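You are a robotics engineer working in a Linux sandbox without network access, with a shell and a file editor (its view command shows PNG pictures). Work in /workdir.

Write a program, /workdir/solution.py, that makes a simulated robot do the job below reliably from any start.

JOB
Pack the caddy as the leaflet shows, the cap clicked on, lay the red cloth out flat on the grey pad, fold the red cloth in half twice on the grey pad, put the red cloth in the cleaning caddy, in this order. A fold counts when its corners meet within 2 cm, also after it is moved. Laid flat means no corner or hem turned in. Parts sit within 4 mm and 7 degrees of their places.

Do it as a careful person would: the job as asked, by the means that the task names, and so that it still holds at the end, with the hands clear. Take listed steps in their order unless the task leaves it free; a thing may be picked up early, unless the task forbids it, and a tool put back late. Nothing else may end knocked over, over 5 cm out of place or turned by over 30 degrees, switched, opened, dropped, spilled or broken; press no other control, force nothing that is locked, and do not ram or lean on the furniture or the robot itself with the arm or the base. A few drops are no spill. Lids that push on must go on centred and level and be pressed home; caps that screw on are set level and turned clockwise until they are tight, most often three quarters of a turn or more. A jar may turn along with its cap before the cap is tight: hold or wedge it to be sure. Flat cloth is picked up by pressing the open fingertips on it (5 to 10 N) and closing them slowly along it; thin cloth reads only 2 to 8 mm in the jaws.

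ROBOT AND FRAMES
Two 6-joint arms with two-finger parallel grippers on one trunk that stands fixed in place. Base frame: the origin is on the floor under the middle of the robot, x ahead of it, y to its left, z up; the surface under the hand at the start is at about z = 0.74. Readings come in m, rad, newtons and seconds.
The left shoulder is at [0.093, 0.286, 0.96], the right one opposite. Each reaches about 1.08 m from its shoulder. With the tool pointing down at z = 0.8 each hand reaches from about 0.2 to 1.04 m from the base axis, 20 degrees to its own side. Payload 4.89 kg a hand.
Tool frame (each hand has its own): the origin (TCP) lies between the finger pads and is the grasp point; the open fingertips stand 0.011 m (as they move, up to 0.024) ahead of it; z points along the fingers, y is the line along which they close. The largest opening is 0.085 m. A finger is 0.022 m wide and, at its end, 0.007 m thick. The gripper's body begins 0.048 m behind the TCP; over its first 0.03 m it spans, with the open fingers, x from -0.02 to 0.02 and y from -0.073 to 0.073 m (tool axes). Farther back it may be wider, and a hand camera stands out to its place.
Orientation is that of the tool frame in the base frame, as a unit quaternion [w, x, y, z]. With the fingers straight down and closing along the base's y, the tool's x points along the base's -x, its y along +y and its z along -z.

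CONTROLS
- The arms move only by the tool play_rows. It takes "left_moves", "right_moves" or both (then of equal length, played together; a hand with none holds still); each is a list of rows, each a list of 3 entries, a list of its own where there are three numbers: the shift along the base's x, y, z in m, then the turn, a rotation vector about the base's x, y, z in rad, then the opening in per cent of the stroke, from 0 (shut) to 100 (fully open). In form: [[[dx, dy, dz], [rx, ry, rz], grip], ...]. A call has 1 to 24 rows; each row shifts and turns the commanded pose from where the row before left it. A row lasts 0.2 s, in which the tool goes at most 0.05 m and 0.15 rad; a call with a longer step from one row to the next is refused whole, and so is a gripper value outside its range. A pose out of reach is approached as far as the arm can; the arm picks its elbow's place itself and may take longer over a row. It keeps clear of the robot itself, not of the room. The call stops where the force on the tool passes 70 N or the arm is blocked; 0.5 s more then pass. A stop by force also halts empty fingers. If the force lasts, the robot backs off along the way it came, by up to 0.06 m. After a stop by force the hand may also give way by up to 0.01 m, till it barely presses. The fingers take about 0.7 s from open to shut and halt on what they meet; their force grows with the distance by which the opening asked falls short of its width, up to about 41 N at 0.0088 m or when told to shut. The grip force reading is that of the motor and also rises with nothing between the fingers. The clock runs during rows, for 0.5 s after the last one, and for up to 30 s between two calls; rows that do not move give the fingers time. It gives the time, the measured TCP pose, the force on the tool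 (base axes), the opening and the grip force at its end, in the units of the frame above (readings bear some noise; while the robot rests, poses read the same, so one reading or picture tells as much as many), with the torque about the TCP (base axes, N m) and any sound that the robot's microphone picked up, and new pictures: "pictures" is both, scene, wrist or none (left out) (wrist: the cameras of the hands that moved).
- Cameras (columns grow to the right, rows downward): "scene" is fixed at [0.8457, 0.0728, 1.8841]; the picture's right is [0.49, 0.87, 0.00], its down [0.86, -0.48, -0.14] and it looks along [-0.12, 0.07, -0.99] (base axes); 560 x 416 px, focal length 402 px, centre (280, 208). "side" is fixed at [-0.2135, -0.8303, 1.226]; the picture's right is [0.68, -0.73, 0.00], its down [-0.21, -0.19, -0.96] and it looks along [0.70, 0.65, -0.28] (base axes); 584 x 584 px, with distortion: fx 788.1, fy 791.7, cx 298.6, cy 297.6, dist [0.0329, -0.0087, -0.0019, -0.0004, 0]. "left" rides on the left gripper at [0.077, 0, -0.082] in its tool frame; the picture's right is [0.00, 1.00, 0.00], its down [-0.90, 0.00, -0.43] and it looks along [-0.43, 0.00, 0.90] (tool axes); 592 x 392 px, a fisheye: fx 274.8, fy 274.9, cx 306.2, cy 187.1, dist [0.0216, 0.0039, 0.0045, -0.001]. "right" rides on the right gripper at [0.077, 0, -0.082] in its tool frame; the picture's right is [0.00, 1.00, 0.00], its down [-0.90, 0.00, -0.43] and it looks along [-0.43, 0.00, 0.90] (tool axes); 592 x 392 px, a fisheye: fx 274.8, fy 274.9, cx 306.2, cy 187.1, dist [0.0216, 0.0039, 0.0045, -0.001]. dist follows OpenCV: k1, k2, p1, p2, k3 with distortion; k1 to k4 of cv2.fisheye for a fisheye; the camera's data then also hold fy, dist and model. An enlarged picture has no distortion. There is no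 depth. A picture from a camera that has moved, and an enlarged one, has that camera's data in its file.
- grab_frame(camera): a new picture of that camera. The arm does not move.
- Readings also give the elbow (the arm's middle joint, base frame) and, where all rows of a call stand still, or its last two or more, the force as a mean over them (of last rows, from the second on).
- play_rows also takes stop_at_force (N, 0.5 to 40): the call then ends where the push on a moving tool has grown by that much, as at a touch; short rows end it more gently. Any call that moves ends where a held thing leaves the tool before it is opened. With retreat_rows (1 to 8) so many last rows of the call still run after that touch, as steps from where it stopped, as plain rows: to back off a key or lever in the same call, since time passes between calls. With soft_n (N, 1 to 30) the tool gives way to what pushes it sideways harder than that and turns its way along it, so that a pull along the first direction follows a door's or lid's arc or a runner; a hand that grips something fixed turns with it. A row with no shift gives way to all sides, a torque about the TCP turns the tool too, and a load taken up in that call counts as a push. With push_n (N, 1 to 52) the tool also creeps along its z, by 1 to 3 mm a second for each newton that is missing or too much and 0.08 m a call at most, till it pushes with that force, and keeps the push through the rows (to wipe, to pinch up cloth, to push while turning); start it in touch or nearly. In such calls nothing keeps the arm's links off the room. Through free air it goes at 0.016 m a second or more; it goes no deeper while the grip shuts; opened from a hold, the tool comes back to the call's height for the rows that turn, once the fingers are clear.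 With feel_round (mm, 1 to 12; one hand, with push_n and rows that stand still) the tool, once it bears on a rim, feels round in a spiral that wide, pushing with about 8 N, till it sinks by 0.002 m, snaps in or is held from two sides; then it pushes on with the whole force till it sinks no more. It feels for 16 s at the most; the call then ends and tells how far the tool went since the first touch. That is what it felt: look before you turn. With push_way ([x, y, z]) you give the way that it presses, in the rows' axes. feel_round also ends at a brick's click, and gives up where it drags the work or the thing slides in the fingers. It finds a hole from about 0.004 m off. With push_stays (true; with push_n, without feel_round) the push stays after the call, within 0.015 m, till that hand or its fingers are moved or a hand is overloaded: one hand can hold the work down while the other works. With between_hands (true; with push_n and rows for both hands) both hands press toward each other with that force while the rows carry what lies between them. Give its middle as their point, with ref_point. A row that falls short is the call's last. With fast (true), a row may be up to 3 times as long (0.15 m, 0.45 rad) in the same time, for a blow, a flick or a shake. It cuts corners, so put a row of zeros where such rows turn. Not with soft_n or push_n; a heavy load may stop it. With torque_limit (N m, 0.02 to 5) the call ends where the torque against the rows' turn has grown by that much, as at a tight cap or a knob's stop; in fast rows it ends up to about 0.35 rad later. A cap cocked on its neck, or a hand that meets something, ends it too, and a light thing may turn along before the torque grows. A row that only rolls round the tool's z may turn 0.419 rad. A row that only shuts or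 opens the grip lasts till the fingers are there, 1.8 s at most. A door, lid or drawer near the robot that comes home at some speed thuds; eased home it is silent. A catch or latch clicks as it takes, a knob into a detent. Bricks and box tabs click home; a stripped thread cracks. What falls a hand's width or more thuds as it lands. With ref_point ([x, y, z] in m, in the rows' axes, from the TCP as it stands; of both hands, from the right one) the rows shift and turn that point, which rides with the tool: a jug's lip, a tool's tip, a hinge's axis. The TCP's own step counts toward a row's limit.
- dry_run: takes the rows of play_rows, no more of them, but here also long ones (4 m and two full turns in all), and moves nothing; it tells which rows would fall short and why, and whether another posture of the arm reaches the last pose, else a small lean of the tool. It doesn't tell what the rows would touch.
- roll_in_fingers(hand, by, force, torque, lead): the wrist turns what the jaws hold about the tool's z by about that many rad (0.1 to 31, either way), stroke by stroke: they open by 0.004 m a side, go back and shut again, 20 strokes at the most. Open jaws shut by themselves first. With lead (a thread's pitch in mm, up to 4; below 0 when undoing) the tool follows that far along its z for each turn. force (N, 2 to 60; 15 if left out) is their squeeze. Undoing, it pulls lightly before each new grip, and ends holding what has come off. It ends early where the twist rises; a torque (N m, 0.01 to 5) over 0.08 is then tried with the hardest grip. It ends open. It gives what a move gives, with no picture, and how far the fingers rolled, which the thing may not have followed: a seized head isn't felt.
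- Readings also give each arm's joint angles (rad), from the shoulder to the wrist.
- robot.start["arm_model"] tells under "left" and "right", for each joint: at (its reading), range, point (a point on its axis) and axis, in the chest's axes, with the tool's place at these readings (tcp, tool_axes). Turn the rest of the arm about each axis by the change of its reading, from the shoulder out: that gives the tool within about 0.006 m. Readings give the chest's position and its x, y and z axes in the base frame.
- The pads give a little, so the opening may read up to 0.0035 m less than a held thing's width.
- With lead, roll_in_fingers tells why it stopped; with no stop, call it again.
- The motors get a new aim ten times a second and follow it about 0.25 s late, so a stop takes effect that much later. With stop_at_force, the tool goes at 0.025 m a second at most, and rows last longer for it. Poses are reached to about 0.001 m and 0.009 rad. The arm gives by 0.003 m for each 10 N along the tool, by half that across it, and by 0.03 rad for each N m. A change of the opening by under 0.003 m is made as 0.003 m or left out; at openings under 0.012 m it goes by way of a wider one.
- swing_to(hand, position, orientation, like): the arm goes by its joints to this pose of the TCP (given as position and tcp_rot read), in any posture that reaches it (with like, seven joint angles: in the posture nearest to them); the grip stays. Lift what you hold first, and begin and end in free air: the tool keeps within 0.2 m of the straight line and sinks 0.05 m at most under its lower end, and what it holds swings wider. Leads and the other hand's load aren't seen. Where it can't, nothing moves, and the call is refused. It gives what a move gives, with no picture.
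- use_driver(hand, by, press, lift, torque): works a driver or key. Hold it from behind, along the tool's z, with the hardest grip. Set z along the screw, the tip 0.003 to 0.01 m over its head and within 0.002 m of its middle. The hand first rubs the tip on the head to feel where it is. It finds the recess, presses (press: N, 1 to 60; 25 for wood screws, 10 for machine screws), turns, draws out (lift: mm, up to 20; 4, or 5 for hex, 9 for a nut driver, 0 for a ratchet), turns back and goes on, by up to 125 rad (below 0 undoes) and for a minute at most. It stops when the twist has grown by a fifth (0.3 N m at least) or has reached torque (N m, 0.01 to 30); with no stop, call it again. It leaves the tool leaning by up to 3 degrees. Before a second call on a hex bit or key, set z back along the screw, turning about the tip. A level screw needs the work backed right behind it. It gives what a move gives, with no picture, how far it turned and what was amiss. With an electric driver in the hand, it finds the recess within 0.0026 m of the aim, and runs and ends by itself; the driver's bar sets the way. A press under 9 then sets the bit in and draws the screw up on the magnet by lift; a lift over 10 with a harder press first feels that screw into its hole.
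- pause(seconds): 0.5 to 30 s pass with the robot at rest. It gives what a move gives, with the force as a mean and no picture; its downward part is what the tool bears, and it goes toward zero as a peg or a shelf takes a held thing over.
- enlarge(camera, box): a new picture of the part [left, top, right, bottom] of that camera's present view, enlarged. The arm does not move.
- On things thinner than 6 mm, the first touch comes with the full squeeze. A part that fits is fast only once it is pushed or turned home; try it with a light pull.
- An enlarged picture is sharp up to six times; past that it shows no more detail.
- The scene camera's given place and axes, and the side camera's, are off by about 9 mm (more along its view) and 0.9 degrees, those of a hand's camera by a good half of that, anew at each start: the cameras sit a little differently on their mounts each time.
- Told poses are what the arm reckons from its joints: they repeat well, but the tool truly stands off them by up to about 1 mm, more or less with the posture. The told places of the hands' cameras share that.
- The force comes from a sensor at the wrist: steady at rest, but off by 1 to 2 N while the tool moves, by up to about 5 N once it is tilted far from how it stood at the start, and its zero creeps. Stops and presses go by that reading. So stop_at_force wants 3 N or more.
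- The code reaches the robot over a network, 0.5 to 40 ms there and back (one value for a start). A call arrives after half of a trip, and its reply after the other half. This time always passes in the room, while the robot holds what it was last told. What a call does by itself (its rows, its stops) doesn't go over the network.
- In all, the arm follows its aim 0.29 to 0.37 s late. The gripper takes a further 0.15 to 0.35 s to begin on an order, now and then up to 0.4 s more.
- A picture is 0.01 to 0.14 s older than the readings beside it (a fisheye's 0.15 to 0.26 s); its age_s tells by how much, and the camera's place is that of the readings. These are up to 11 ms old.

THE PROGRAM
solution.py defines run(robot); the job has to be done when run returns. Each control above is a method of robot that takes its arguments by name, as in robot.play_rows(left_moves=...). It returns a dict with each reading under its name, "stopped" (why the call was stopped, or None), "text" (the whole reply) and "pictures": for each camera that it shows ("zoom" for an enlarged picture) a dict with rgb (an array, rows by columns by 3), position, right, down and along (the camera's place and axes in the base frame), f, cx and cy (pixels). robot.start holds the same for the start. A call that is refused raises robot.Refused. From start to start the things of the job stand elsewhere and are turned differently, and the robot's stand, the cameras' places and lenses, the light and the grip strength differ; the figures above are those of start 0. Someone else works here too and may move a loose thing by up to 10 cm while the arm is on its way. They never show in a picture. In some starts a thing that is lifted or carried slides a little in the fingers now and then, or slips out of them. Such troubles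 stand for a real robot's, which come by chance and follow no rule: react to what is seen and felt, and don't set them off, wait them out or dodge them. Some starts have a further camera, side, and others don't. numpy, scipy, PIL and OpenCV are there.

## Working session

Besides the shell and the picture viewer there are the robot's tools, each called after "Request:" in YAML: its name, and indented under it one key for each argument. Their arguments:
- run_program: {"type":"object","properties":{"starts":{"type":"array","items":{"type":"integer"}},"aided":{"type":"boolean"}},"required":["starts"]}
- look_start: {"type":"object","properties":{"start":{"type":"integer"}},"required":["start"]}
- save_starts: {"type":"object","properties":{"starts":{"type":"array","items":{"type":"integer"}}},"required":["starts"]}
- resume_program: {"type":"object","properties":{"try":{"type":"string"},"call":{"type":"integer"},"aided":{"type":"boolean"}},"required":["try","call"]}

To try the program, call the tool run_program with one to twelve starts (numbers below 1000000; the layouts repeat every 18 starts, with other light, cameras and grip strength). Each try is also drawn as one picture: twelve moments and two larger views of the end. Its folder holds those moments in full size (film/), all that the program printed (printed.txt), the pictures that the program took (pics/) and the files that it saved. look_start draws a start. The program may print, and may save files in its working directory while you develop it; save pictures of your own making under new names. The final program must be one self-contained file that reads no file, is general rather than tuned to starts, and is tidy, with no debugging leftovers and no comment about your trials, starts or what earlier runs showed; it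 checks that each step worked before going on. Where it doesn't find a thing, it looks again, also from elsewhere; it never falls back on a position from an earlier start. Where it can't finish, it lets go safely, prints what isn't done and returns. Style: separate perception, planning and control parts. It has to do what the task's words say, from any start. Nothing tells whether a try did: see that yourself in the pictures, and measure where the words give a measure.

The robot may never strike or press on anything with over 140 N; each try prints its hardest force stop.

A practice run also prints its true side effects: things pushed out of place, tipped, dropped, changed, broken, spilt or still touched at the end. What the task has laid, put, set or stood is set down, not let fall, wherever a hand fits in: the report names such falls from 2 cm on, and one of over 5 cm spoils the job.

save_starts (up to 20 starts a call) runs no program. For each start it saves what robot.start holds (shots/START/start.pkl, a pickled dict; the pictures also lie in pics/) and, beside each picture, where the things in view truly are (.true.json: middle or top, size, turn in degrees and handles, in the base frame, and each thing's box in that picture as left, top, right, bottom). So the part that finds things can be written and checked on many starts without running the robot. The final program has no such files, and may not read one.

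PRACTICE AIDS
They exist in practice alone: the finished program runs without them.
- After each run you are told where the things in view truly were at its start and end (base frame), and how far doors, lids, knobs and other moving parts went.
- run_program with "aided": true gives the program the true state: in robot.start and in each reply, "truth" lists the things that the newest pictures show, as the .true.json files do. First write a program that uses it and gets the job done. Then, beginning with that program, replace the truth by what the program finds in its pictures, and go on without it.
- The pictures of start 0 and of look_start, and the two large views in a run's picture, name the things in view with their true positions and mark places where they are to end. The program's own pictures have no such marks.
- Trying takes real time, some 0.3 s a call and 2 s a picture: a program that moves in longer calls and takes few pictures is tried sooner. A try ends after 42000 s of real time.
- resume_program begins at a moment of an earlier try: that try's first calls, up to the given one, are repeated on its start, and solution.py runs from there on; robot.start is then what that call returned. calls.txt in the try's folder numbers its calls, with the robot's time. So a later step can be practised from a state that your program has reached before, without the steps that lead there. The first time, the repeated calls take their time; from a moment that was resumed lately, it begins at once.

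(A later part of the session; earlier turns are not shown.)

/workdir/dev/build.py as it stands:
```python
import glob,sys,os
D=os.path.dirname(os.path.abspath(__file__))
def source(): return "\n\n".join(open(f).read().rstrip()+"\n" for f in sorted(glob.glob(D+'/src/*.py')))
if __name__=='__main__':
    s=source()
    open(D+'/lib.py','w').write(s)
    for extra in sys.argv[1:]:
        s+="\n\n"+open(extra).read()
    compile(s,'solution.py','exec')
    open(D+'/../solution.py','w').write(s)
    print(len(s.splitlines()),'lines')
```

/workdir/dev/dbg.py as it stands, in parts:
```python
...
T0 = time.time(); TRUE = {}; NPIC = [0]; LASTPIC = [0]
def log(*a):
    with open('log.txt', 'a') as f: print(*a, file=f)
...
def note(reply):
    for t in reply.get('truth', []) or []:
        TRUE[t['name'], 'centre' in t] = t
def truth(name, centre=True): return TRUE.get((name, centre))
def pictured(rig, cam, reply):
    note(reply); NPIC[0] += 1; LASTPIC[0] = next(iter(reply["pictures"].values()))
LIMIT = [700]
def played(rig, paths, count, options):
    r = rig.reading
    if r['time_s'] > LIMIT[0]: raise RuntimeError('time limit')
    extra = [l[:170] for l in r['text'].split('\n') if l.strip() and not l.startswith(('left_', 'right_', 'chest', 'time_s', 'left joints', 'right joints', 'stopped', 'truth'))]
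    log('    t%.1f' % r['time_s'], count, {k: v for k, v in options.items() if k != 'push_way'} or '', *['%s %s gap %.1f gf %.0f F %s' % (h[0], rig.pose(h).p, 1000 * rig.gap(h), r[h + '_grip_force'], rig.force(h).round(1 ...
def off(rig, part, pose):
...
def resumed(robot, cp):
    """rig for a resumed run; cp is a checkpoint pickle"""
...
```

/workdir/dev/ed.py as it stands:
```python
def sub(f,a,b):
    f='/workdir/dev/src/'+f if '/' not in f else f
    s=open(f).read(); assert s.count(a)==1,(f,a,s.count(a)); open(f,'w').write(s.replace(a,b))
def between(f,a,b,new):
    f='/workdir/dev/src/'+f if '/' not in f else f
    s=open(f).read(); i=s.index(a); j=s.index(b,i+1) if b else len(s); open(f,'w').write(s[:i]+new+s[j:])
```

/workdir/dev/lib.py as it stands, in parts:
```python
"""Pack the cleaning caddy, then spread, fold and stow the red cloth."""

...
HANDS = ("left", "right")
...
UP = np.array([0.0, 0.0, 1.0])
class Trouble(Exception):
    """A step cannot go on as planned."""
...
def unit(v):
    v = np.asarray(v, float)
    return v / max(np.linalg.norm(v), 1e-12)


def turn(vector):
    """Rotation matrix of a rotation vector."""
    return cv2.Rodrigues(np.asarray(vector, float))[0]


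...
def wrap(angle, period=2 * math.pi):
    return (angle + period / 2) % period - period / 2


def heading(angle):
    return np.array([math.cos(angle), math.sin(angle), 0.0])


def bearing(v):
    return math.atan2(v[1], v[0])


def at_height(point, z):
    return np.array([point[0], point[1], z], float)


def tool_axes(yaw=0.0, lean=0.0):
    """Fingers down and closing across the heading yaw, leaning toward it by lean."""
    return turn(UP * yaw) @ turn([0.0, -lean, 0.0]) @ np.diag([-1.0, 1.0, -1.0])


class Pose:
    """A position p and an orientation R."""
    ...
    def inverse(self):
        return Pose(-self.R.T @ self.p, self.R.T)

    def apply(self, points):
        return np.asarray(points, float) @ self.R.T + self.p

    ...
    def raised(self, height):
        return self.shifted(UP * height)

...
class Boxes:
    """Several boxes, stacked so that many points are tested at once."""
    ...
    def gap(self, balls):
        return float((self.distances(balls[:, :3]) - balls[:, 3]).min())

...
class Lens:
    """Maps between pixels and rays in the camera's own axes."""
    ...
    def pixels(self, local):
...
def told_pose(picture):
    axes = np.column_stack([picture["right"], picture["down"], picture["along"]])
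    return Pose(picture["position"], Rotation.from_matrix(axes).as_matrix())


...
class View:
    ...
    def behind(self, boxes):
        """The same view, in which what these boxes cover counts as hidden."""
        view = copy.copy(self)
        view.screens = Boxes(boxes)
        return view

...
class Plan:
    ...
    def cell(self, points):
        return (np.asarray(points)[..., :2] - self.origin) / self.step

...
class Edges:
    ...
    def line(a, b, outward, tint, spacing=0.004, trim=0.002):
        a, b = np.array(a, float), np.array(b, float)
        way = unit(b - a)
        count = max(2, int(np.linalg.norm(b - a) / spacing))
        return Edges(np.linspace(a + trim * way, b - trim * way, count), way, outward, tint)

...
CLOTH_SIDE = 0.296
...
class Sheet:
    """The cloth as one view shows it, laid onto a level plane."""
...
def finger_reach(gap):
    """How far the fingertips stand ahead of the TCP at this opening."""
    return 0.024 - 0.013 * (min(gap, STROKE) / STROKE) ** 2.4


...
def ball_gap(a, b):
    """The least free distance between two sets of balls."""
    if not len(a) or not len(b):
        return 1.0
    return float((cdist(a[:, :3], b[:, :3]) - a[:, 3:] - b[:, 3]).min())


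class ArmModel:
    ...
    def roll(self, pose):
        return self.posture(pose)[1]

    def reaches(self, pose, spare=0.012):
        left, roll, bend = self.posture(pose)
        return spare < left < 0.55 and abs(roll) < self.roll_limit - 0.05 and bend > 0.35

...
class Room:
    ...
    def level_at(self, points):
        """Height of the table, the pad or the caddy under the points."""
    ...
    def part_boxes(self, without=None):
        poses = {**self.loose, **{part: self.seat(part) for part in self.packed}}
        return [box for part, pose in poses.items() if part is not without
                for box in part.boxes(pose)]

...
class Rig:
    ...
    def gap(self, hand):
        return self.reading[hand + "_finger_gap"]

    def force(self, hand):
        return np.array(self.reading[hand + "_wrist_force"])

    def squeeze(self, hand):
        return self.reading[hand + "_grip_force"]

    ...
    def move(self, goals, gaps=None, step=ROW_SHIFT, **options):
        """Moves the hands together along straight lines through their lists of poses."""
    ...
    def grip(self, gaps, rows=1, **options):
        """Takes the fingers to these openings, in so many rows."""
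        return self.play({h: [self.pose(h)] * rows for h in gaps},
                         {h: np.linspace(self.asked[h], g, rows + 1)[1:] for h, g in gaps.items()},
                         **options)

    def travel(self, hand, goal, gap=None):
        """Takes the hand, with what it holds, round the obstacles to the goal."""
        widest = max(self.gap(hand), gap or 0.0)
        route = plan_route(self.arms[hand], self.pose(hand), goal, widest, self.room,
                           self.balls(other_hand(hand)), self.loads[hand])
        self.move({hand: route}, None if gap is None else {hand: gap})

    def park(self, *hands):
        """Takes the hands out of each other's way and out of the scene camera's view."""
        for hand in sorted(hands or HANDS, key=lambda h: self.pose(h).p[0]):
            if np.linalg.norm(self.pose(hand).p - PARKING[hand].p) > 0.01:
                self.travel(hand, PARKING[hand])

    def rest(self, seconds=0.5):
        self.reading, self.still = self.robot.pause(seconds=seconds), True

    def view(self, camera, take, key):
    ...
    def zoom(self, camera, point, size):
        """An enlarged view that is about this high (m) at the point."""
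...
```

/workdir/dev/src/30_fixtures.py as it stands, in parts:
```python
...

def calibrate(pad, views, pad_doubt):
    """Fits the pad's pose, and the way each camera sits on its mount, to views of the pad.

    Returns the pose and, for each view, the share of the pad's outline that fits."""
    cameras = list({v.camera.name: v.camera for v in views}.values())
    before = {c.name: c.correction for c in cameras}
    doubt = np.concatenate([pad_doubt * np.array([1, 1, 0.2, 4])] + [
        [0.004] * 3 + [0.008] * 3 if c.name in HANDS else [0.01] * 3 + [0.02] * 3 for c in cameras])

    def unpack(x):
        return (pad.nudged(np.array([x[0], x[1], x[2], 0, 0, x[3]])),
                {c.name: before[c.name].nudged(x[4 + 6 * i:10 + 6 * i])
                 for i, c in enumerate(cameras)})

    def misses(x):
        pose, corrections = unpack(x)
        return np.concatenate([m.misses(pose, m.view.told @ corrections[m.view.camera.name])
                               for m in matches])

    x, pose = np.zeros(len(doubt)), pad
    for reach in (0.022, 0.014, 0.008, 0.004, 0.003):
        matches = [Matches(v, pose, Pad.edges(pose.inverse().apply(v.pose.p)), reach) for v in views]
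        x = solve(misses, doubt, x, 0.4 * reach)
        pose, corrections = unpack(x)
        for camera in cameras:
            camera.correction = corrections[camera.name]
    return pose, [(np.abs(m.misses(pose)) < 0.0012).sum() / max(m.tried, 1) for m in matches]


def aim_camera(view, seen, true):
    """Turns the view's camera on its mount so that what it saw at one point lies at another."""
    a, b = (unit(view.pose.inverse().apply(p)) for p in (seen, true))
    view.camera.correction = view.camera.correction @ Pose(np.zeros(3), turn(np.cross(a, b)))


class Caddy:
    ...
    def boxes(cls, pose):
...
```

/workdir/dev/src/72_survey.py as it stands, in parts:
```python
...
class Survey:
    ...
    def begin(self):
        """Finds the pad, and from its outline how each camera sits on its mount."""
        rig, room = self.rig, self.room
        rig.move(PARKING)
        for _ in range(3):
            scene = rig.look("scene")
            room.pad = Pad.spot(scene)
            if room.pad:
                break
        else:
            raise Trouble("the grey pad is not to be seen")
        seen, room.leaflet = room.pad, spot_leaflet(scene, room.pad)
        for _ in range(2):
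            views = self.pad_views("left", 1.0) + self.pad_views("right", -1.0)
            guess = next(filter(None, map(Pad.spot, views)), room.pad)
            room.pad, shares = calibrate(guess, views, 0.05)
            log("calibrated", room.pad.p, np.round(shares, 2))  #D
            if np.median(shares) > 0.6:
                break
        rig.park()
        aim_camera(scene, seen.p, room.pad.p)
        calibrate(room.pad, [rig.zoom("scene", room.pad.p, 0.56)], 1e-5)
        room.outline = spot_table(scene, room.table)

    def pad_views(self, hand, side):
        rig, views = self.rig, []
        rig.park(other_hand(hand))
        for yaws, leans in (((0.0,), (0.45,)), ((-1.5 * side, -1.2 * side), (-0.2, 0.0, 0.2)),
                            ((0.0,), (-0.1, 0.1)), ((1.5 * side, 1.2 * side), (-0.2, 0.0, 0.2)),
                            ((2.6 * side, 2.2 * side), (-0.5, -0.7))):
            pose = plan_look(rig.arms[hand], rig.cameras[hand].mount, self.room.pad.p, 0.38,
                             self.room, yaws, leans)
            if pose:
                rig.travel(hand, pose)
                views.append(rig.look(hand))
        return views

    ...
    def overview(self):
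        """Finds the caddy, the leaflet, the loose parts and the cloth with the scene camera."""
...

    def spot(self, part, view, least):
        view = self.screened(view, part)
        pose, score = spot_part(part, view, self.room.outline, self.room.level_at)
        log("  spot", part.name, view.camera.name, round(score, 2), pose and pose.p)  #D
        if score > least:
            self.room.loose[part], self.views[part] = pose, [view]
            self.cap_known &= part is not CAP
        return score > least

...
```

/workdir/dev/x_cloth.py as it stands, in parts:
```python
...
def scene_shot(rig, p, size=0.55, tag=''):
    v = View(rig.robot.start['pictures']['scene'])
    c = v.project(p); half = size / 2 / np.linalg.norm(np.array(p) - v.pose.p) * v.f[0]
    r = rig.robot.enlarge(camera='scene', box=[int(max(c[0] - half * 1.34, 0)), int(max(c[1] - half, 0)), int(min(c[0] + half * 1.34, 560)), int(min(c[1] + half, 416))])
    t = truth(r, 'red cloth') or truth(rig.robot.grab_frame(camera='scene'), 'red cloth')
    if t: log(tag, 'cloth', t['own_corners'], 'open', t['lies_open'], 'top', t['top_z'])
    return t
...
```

View /workdir/v/a.png

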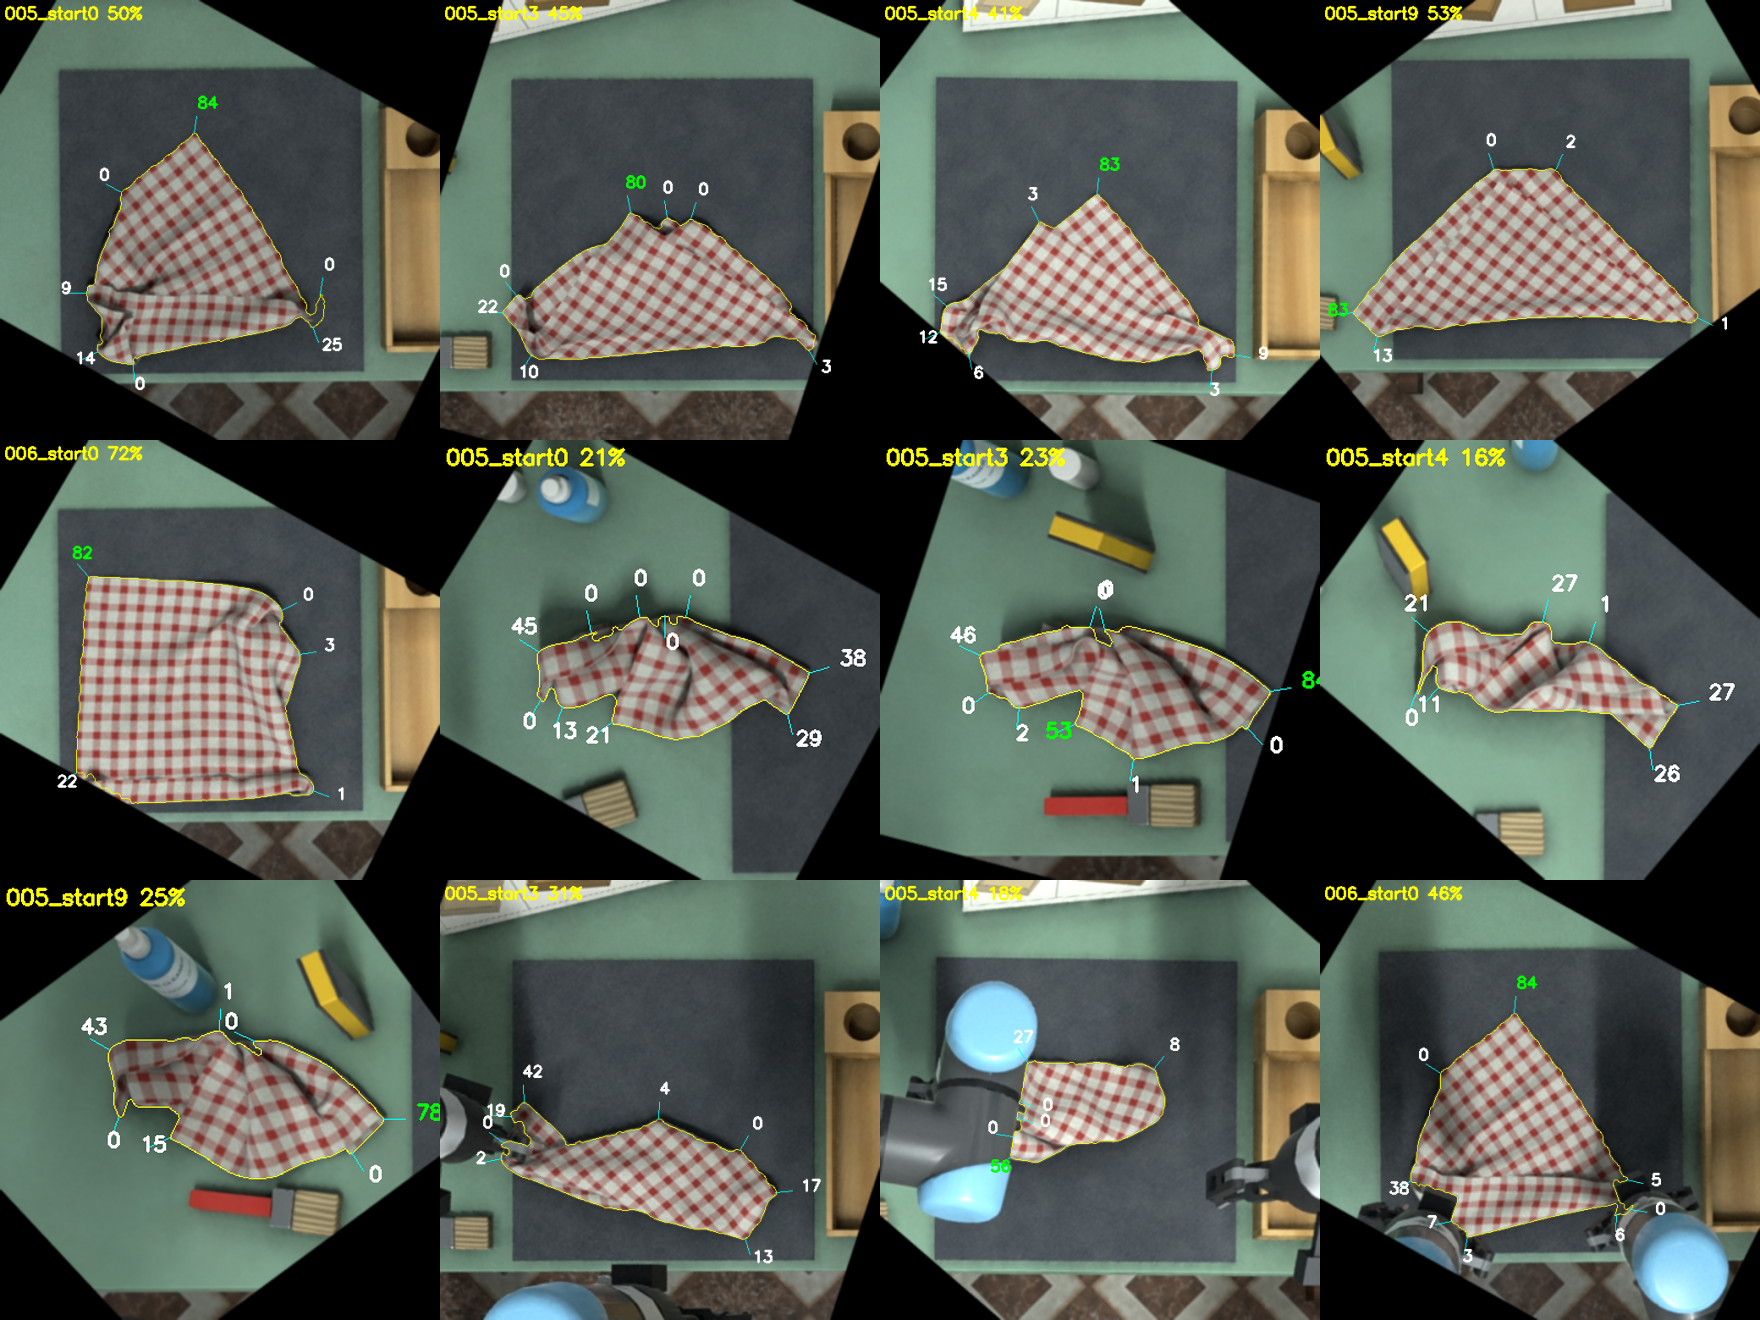

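```bash
cd /workdir/dev; cat > src/60_holds.py <<'E'
# ======================================================================================
# Planning: pinches of the cloth, and the ways along which it is carried
# ======================================================================================

SIDES = {"left": 1.0, "right": -1.0}
PINCH_HOVER = 0.05


class Hold:
    """Where a hand's fingertips are, the hand's yaw, and its tilt as a rotation vector."""

    def __init__(self, point, yaw, tilt=(0.0, 0.0, 0.0)):
        self.p, self.yaw, self.tilt = np.array(point, float), yaw, np.array(tilt, float)

    def shifted(self, shift):
        return Hold(self.p + shift, self.yaw, self.tilt)

    def toward(self, other, part):
        return Hold(self.p + part * (other.p - self.p), self.yaw + part * (other.yaw - self.yaw),
                    self.tilt + part * (other.tilt - self.tilt))

    def pose(self, tilt=0.0):
        R = turn(self.tilt + tilt) @ tool_axes(self.yaw)
        return Pose(self.p - finger_reach(0.0) * R[:, 2] + 0.009 * abs(R[2, 0]) * UP, R)


class Pinch:
    """How the open fingers are set on a corner: their middle this far inside it, closing along it."""

    def __init__(self, corner, inset, gap):
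        self.corner, self.inset, self.gap = corner, inset, gap
        self.p = corner.p - inset * corner.out


class ClothPlanner:
    """Finds postures in which the hands hold the cloth, clear of the room and of each other."""

    def __init__(self, arms, room):
        self.arms, self.room = arms, room
        self.boxes = Boxes(room.boxes(cloth=False))

    def options(self, hand, point, yaw, gap):
        """(cost, hold, balls) for each lean about the closing line that the hand can take here."""
        arm, options = self.arms[hand], []
        for lean in np.arange(-0.72, 0.73, 0.08):
            hold = Hold(point, yaw, -lean * heading(yaw + math.pi / 2))
            pose = hold.pose()
            if arm.reaches(pose, 0.012) and arm.reaches(pose.raised(PINCH_HOVER), 0.006):
                balls = arm.balls(pose, gap)
                free = self.boxes.gap(balls)
                if free > 0.004:
                    options.append((3 * lean ** 2 + 40 * max(0.015 - free, 0.0), hold, balls))
        return sorted(options, key=lambda option: option[0])

    @staticmethod
    def together(options):
        """The cheapest of the hands' options that leave room for each other: its cost and holds."""
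        for choice in sorted(itertools.product(*options.values()), key=lambda c: sum(o[0] for o in c)):
            if len(choice) == 1 or ball_gap(choice[0][2], choice[1][2]) > 0.014:
                return sum(o[0] for o in choice), {h: o[1] for h, o in zip(options, choice)}
        return np.inf, None

    def moves(self, pinches, ends, swings):
        """Ways to pinch, turn the hands by the swings and let go at the ends; the cheapest first."""
        ways = []
        for skew in (0.0, 0.3, 0.6):
            yaws = {h: [bearing(pinch.corner.out) + side + askew for side in (math.pi / 2, -math.pi / 2)
                        for askew in {skew, -skew, 0.0}] for h, pinch in pinches.items()}
            first, last = {}, {}
            for hand, pinch in pinches.items():
                arm = self.arms[hand]
                yaws[hand] = [y for y in yaws[hand] if abs(
                    arm.roll(Hold(pinch.p, y).pose()) - swings[hand]
                    + wrap(arm.outward(ends[hand]) - arm.outward(pinch.p))) < arm.roll_limit - 0.3]
                for yaw in yaws[hand]:
                    first[hand, yaw] = self.options(hand, pinch.p, yaw, pinch.gap)
                    last[hand, yaw] = self.options(hand, ends[hand], yaw + swings[hand], pinch.gap)
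            for choice in itertools.product(*yaws.values()):
                (a, start), (b, end) = (self.together({h: table[h, y] for h, y in zip(yaws, choice)})
                                        for table in (first, last))
                if start and end:
                    askew = sum(abs(math.sin(y - bearing(pinches[h].corner.out) + math.pi / 2))
                                for h, y in zip(yaws, choice))
                    ways.append((a + b + 2 * askew, start, end))
            if ways:
                break
        return sorted(ways, key=lambda way: way[0])

    def poses(self, holds):
        """Poses for these holds, leaning as little more as reach and room demand."""
        middle = np.mean([hold.p for hold in holds.values()], axis=0)
        for apart in np.arange(0.0, 0.7, 0.06):
            poses = {}
            for hand, hold in holds.items():
                arm = self.arms[hand]
                aside = apart * np.cross(UP, unit(at_height(hold.p - middle, 0.0)))
                outward = np.cross(heading(arm.outward(hold.p)), UP)
                leaning = (hold.pose(aside + lean * outward) for lean in np.arange(0.0, 1.2, 0.03))
                poses[hand] = next((pose for pose in leaning if arm.reaches(pose, 0.005)), None)
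                if poses[hand] is None:
                    raise Trouble("the %s hand does not reach where the cloth has to go" % hand)
            balls = [self.arms[h].balls(pose, 0.0) for h, pose in poses.items()]
            if min(map(self.boxes.gap, balls)) < 0.002:
                break
            if len(balls) == 1 or ball_gap(*balls) > 0.012:
                return poses
        raise Trouble("the hands have no room to carry the cloth")

    def path(self, course, count):
        """For each hand, poses along a course, which gives the hands' holds from 0 to 1."""
        steps = [self.poses(course(t)) for t in np.arange(1, count + 1) / count]
        return {hand: [step[hand] for step in steps] for hand in steps[0]}


def wheeling(start, end, rise=lambda t: t):
    """The course on which two hands go from start to end as if joined by a rod."""
    (a, b), (c, d) = ([holds[h].p for h in HANDS] for holds in (start, end))
    swing = wrap(bearing(c - d) - bearing(a - b))
    spans = np.linalg.norm((a - b)[:2]), np.linalg.norm((c - d)[:2])

    def course(t):
        half = (spans[0] + t * (spans[1] - spans[0])) / 2 * heading(bearing(a - b) + t * swing)
        middle = (a + b + t * (c + d - a - b)) / 2
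        holds = {h: start[h].toward(end[h], t) for h in HANDS}
        for hand, hold in holds.items():
            hold.p = at_height(middle + SIDES[hand] * half, start[hand].toward(end[hand], rise(t)).p[2])
        return holds
    return course


def arching(start, end, height):
    """The course on which the hands go over from start to end in an arch."""
    return lambda t: {h: start[h].toward(end[h], t).shifted(UP * height * math.sin(math.pi * t))
                      for h in start}


def spreading_pairs(sheet):
    """Pairs of corners by which to lift the cloth, with their promise, the best first."""
    pairs = []
    for a, b in itertools.combinations(sheet.corners, 2):
        span, way = np.linalg.norm(b.p - a.p), unit(b.p - a.p)
        if span < 0.13:
            continue
        along = [math.exp(-(math.acos(min(1.0, max(side @ w for side in c.sides))) / 0.25) ** 2)
                 for c, w in ((a, way), (b, -way))]
        hem = math.exp(-(min(span - 0.285, 0) / 0.06) ** 2 - (max(span - 0.3, 0) / 0.015) ** 2)
        pairs.append((a.likeness * (1 + 1.5 * hem * along[0]) + b.likeness * (1 + 1.5 * hem * along[1])
                      + 3 * min(span, 0.3) - 10 * max(span - 0.32, 0), a, b))
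    return sorted(pairs, key=lambda pair: -pair[0])
E
cat > src/80_fold.py <<'E'
# ======================================================================================
# Control: spreading, folding and stowing the cloth
# ======================================================================================

TIP_IN_JAWS = 0.016
P = dict(inset=0.007, gap=0.03, press=7.0, close=1, sweep=0.03, drag=0.05, open=0.016)  #D


class Folder:
    """Handles the cloth."""

    def __init__(self, rig, room, survey):
        self.rig, self.room, self.survey = rig, room, survey
        self.planner = None

    def inspect(self):
        sheet = self.survey.cloth()
        self.planner = ClothPlanner(self.rig.arms, self.room)
        return sheet

    def follow(self, course, count, gap=None, **options):
        path = self.planner.path(course, count)
        return self.rig.move(path, None if gap is None else dict.fromkeys(path, gap), **options)

    def pinch(self, pinches, holds):
        """Presses the open fingertips on the cloth and shuts them."""
        rig = self.rig
        for hand in sorted(holds, key=lambda h: -holds[h].p[0]):
            rig.travel(hand, holds[hand].pose().raised(PINCH_HOVER), pinches[hand].gap)
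        rig.move({h: hold.pose().raised(0.004) for h, hold in holds.items()}, step=0.005, stop_at_force=5.0)
        rig.grip({h: pinch.gap for h, pinch in pinches.items()}, rows=4, push_n=P["press"])
        rig.grip(dict.fromkeys(holds, 0.0), rows=P["close"])
        rig.move({h: hold.pose().raised(0.025) for h, hold in holds.items()}, step=0.012)
        pinched(rig, pinches, holds)  #D
        return {h: hold.shifted(0.025 * UP) for h, hold in holds.items()}

    def let_go(self, holds, outs):
        """Opens the fingers, and strokes each corner flat on the way out."""
        self.rig.grip(dict.fromkeys(holds, P["open"]))
        past = {h: hold.shifted(P["sweep"] * outs[h]) for h, hold in holds.items()}
        self.follow(arching(holds, past, 0.0), 4)
        self.follow(arching(past, {h: hold.shifted(0.06 * UP) for h, hold in past.items()}, 0.0), 2)

    def spread_by(self, corners):
        """Lifts the cloth by two corners, draws it taut and lays it over the pad."""
        rig, pad = self.rig, self.room.pad
        outs = {h: pad.R @ unit([1.0, side, 0.0]) for h, side in SIDES.items()}

        def places(x, span, height):
            shift = max(span / 2 - 0.14, 0.0) + 0.004
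            return {h: pad.apply([x, shift + side * span / 2, height]) for h, side in SIDES.items()}

        far = CLOTH_SIDE / 2 - 0.7 * TIP_IN_JAWS - 0.008
        ways = []
        for order in (corners, corners[::-1]):
            pinches = {h: Pinch(c, P["inset"], P["gap"]) for h, c in zip(HANDS, order)}
            wheel = wrap(bearing(pad.R[:, 1]) - bearing(order[0].p - order[1].p))
            if abs(wheel) < 2.0:
                swings = {}
                for hand, pinch in pinches.items():
                    twist = wrap(bearing(outs[hand]) - bearing(pinch.corner.out) - wheel)
                    flipped = not -0.35 * math.pi < twist * SIDES[hand] < 0.65 * math.pi
                    swings[hand] = wheel + (wrap(twist + math.pi) if flipped else twist)
                ways += [(cost + 0.2 * abs(wheel), pinches, start, end) for cost, start, end
                         in self.planner.moves(pinches, places(far, 0.275, 0.003), swings)]
        span = np.linalg.norm(corners[0].p - corners[1].p) - 2 * TIP_IN_JAWS

        def hanging(span):
            return {h: Hold(point, end[h].yaw)
                    for h, point in places(far - 0.285 - P["drag"], span, 0.33).items()}

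        for _, pinches, start, end in sorted(ways, key=lambda way: way[0]):
            try:
                self.planner.path(wheeling(start, hanging(span), math.sqrt), 20)
                break
            except Trouble:
                continue
        else:
            return False
        lifted = self.pinch(pinches, start)
        span = min(span, 0.26)
        self.follow(wheeling(lifted, hanging(span), math.sqrt), 20)
        rig.rest()
        self.follow(wheeling(hanging(span), hanging(0.43)), int((0.43 - span) / 0.005), stop_at_force=3.0)
        tips = [rig.pose(h).apply([0.0, 0.0, finger_reach(0.0)]) for h in HANDS]
        span = np.linalg.norm(tips[0] - tips[1]) - 0.002
        hung(rig, span)  #D
        if span > 0.31:
            far -= 0.04
        end = {h: Hold(point, end[h].yaw, end[h].tilt) for h, point in places(far, span, 0.004).items()}
        self.follow(wheeling(hanging(span), end), 20)
        self.let_go(end, outs)
        return True

    def spread(self):
        for _ in range(P["rounds"]):
            sheet = self.inspect()
            pairs = spreading_pairs(sheet)
            sheet_seen(self.rig, sheet, pairs[0][1:])  #D
            if sheet.area > 0.97 * CLOTH_SIDE ** 2:
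                return
            for _, *corners in pairs[:6]:
                if self.spread_by(corners):
                    break
        sheet_seen(self.rig, self.inspect(), ())  #D
E
python3 - <<'E'
from ed import *
sub('30_fixtures.py','''def calibrate(pad, views, pad_doubt):
    """Fits the pad's pose, and the way each camera sits on its mount, to views of the pad.
''','''def calibrate(pad, views, pad_doubt, height_doubt=1e-5):
    """Fits the pad's pose, and the way each camera sits on its mount, to views of the pad.
''')
sub('30_fixtures.py','[pad_doubt * np.array([1, 1, 0.2, 4])]','[[pad_doubt, pad_doubt, height_doubt, 4 * pad_doubt]]')
sub('72_survey.py','calibrate(guess, views, 0.05)','calibrate(guess, views, 0.05, 0.01)')
sub('72_survey.py','''        rig.park()
        aim_camera(''','''        room.pad = calibrate(self.touch_pad(), views, 0.005)[0]
        log("touched", room.pad.p)  #D
        rig.park()
        aim_camera(''')
sub('72_survey.py','''    def pad_views(self''','''    def touch_pad(self):
        """The pad's pose, with its height as the shut fingertips feel it."""
        rig, pad = self.rig, self.room.pad
        tool = Pose(pad.apply([-0.08, -0.06, finger_reach(0.0)]), tool_axes())
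        rig.travel("right", tool.raised(0.04), 0.0)
        touched = (rig.move({"right": tool.raised(0.006)}, step=0.005, stop_at_force=4.0)
                   or rig.move({"right": tool.raised(-0.008)}, step=0.001, stop_at_force=3.0))
        height = rig.pose("right").p[2] - tool.p[2]
        rig.move({"right": tool.raised(0.04)})
        return pad.raised(height) if touched and abs(height) < 0.006 else pad

    def pad_views(self''')
sub('72_survey.py','''    def spot(self, part, view, least):''','''    def cloth(self):
        """Finds the caddy and the cloth, and takes the cloth's shape from an enlarged view."""
        rig, room = self.rig, self.room
        for _ in range(3):
            self.overview()
            if room.heap:
                middle = at_height(room.heap.pose.p, room.level_at(room.heap.pose.p) + 0.002)
                size = max(2 * np.linalg.norm(room.heap.half[:2]) + 0.06, 0.3)
                sheet = Sheet(rig.zoom("scene", middle, size).behind(room.part_boxes() + [room.leaflet]),
                              middle, size + 0.04)
                if sheet.area:
                    return sheet
        raise Trouble("the cloth is not to be seen")

    def spot(self, part, view, least):''')
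E
cat >> dbg.py <<'E'
NSHEET = [0]
def true_corners(rig):
    t = truth('red cloth')
    return (np.array(t['own_corners']), t['lies_open']) if t and 'own_corners' in t else (np.zeros((0, 3)), 0)
def sheet_seen(rig, S, chosen, tag=''):
    tc, opened = true_corners(rig); NSHEET[0] += 1
    im = np.clip(S.rgb * 200 / np.percentile(S.rgb[S.mask > 0], 95), 0, 255).astype(np.uint8).copy()
    cv2.polylines(im, [S.plan.cell(S.outline).round().astype(np.int32)], True, (255, 255, 0), 1)
    im = np.ascontiguousarray(im.transpose(1, 0, 2)[::-1, ::-1]); H, W = im.shape[:2]
    def px(p): c = S.plan.cell(p); return (int(W - 1 - c[1]), int(H - 1 - c[0]))
    for c in S.corners:
        if c.likeness > 0.15: cv2.putText(im, '%d' % (100 * c.likeness), px(c.p + 0.022 * c.out), 0, 0.55, (255, 255, 255), 2)
    for c in chosen: cv2.line(im, px(c.p), px(c.p + 0.025 * c.out), (0, 255, 255), 3)
    for p in tc: cv2.circle(im, px(p), 4, (0, 255, 0), 1)
    cv2.putText(im, '%s %.0f%% true %.0f t%.0f' % (tag, 100 * S.area / CLOTH_SIDE ** 2, 100 * opened if opened <= 1.5 else opened, rig.reading['time_s']), (5, 22), 0, 0.7, (255, 255, 0), 2)
    cv2.imwrite('sheet%02d.png' % NSHEET[0], im[..., ::-1])
    log('SHEET', NSHEET[0], tag, 'area %.3f' % (S.area / CLOTH_SIDE ** 2), 'true', opened, tc.round(3).tolist(), 'chosen', [(c.p.round(3).tolist(), round(c.likeness, 2)) for c in chosen], 'real', round(time.time() - T0))
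def side_shot(rig, p, size=0.5):
    try:
        r = rig.robot.grab_frame(camera='side') if 'side' not in SIDE else None
        if r: SIDE['side'] = r['pictures']['side']
        q = SIDE['side']; L = Lens(q); e = told_pose(q); u = L.pixels(e.inverse().apply(p)); h = L.f[0] * size / 2 / np.linalg.norm(p - e.p)
        u = np.clip(u, h, L.size - h); r = rig.robot.enlarge(camera='side', box=[int(v) for v in (*(u - h), *(u + h))]); note(r); return r
    except Exception as ex:
        r = rig.robot.grab_frame(camera='scene'); note(r); return r
SIDE = {}
def tips_vs_corners(rig, hands):
    tc, _ = true_corners(rig); out = []
    for h in hands:
        tip = rig.pose(h) @ Pose([0, 0, 0.024])
        if len(tc):
            k = np.linalg.norm(tc - tip.p, axis=1).argmin(); out.append('%s gap %.1f gf %.0f corner%d in tool %s' % (h[0], 1000 * rig.gap(h), rig.squeeze(h), k, (1000 * tip.inverse().apply(tc[k])).round(0)))
        else: out.append('%s gap %.1f gf %.0f' % (h[0], 1000 * rig.gap(h), rig.squeeze(h)))
    return out
def pinched(rig, pinches, holds):
    rig.rest(); note(rig.robot.grab_frame(camera='scene'))
    log('  PINCHED', *tips_vs_corners(rig, holds), 'lean', [round(float(np.linalg.norm(h.tilt)), 2) for h in holds.values()])
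def hung(rig, span):
    r = side_shot(rig, (rig.pose('left').p + rig.pose('right').p) / 2 - 0.15 * UP, 0.55); NSHEET[0] += 1
    cv2.imwrite('sheet%02d.png' % NSHEET[0], next(iter(r['pictures'].values()))['rgb'][..., ::-1])
    log('  HUNG span %.3f' % span, *tips_vs_corners(rig, HANDS), [rig.force(h).round(1) for h in HANDS])
E
cat > mk.py <<'E'
"""mk.py run cp body.py : build a resumable test"""
import sys,pickle,subprocess
d=open(f'/workdir/runs/{sys.argv[1]}/cp_{sys.argv[2]}.pkl','rb').read()
body=open(sys.argv[3]).read()
open('/tmp/body.py','w').write('CP=%r\n'%d+'''
def run(robot):
    open('cp.pkl','wb').write(CP)
    try:
        room, rig, survey = resumed(robot, 'cp.pkl'); LIMIT[0] = rig.reading['time_s'] + 500
        body(rig, room, survey)
    except Exception:
        log(traceback.format_exc())
'''+body)
subprocess.run(['python3','build.py','dbg.py','/tmp/body.py'])
E
cat > b1.py <<'E'
def body(rig, room, survey):
    room.pad = survey.touch_pad(); log('pad', room.pad.p)
    P['rounds'] = 3
    Folder(rig, room, survey).spread()
E
python3 mk.py 013_start13 brush b1.py; tail -3 ../runs/013_start13/calls.txt
```

```text
2325 lines
190 303.6 s play_rows
191 304.6 s pause
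192 304.7 s grab_frame
```

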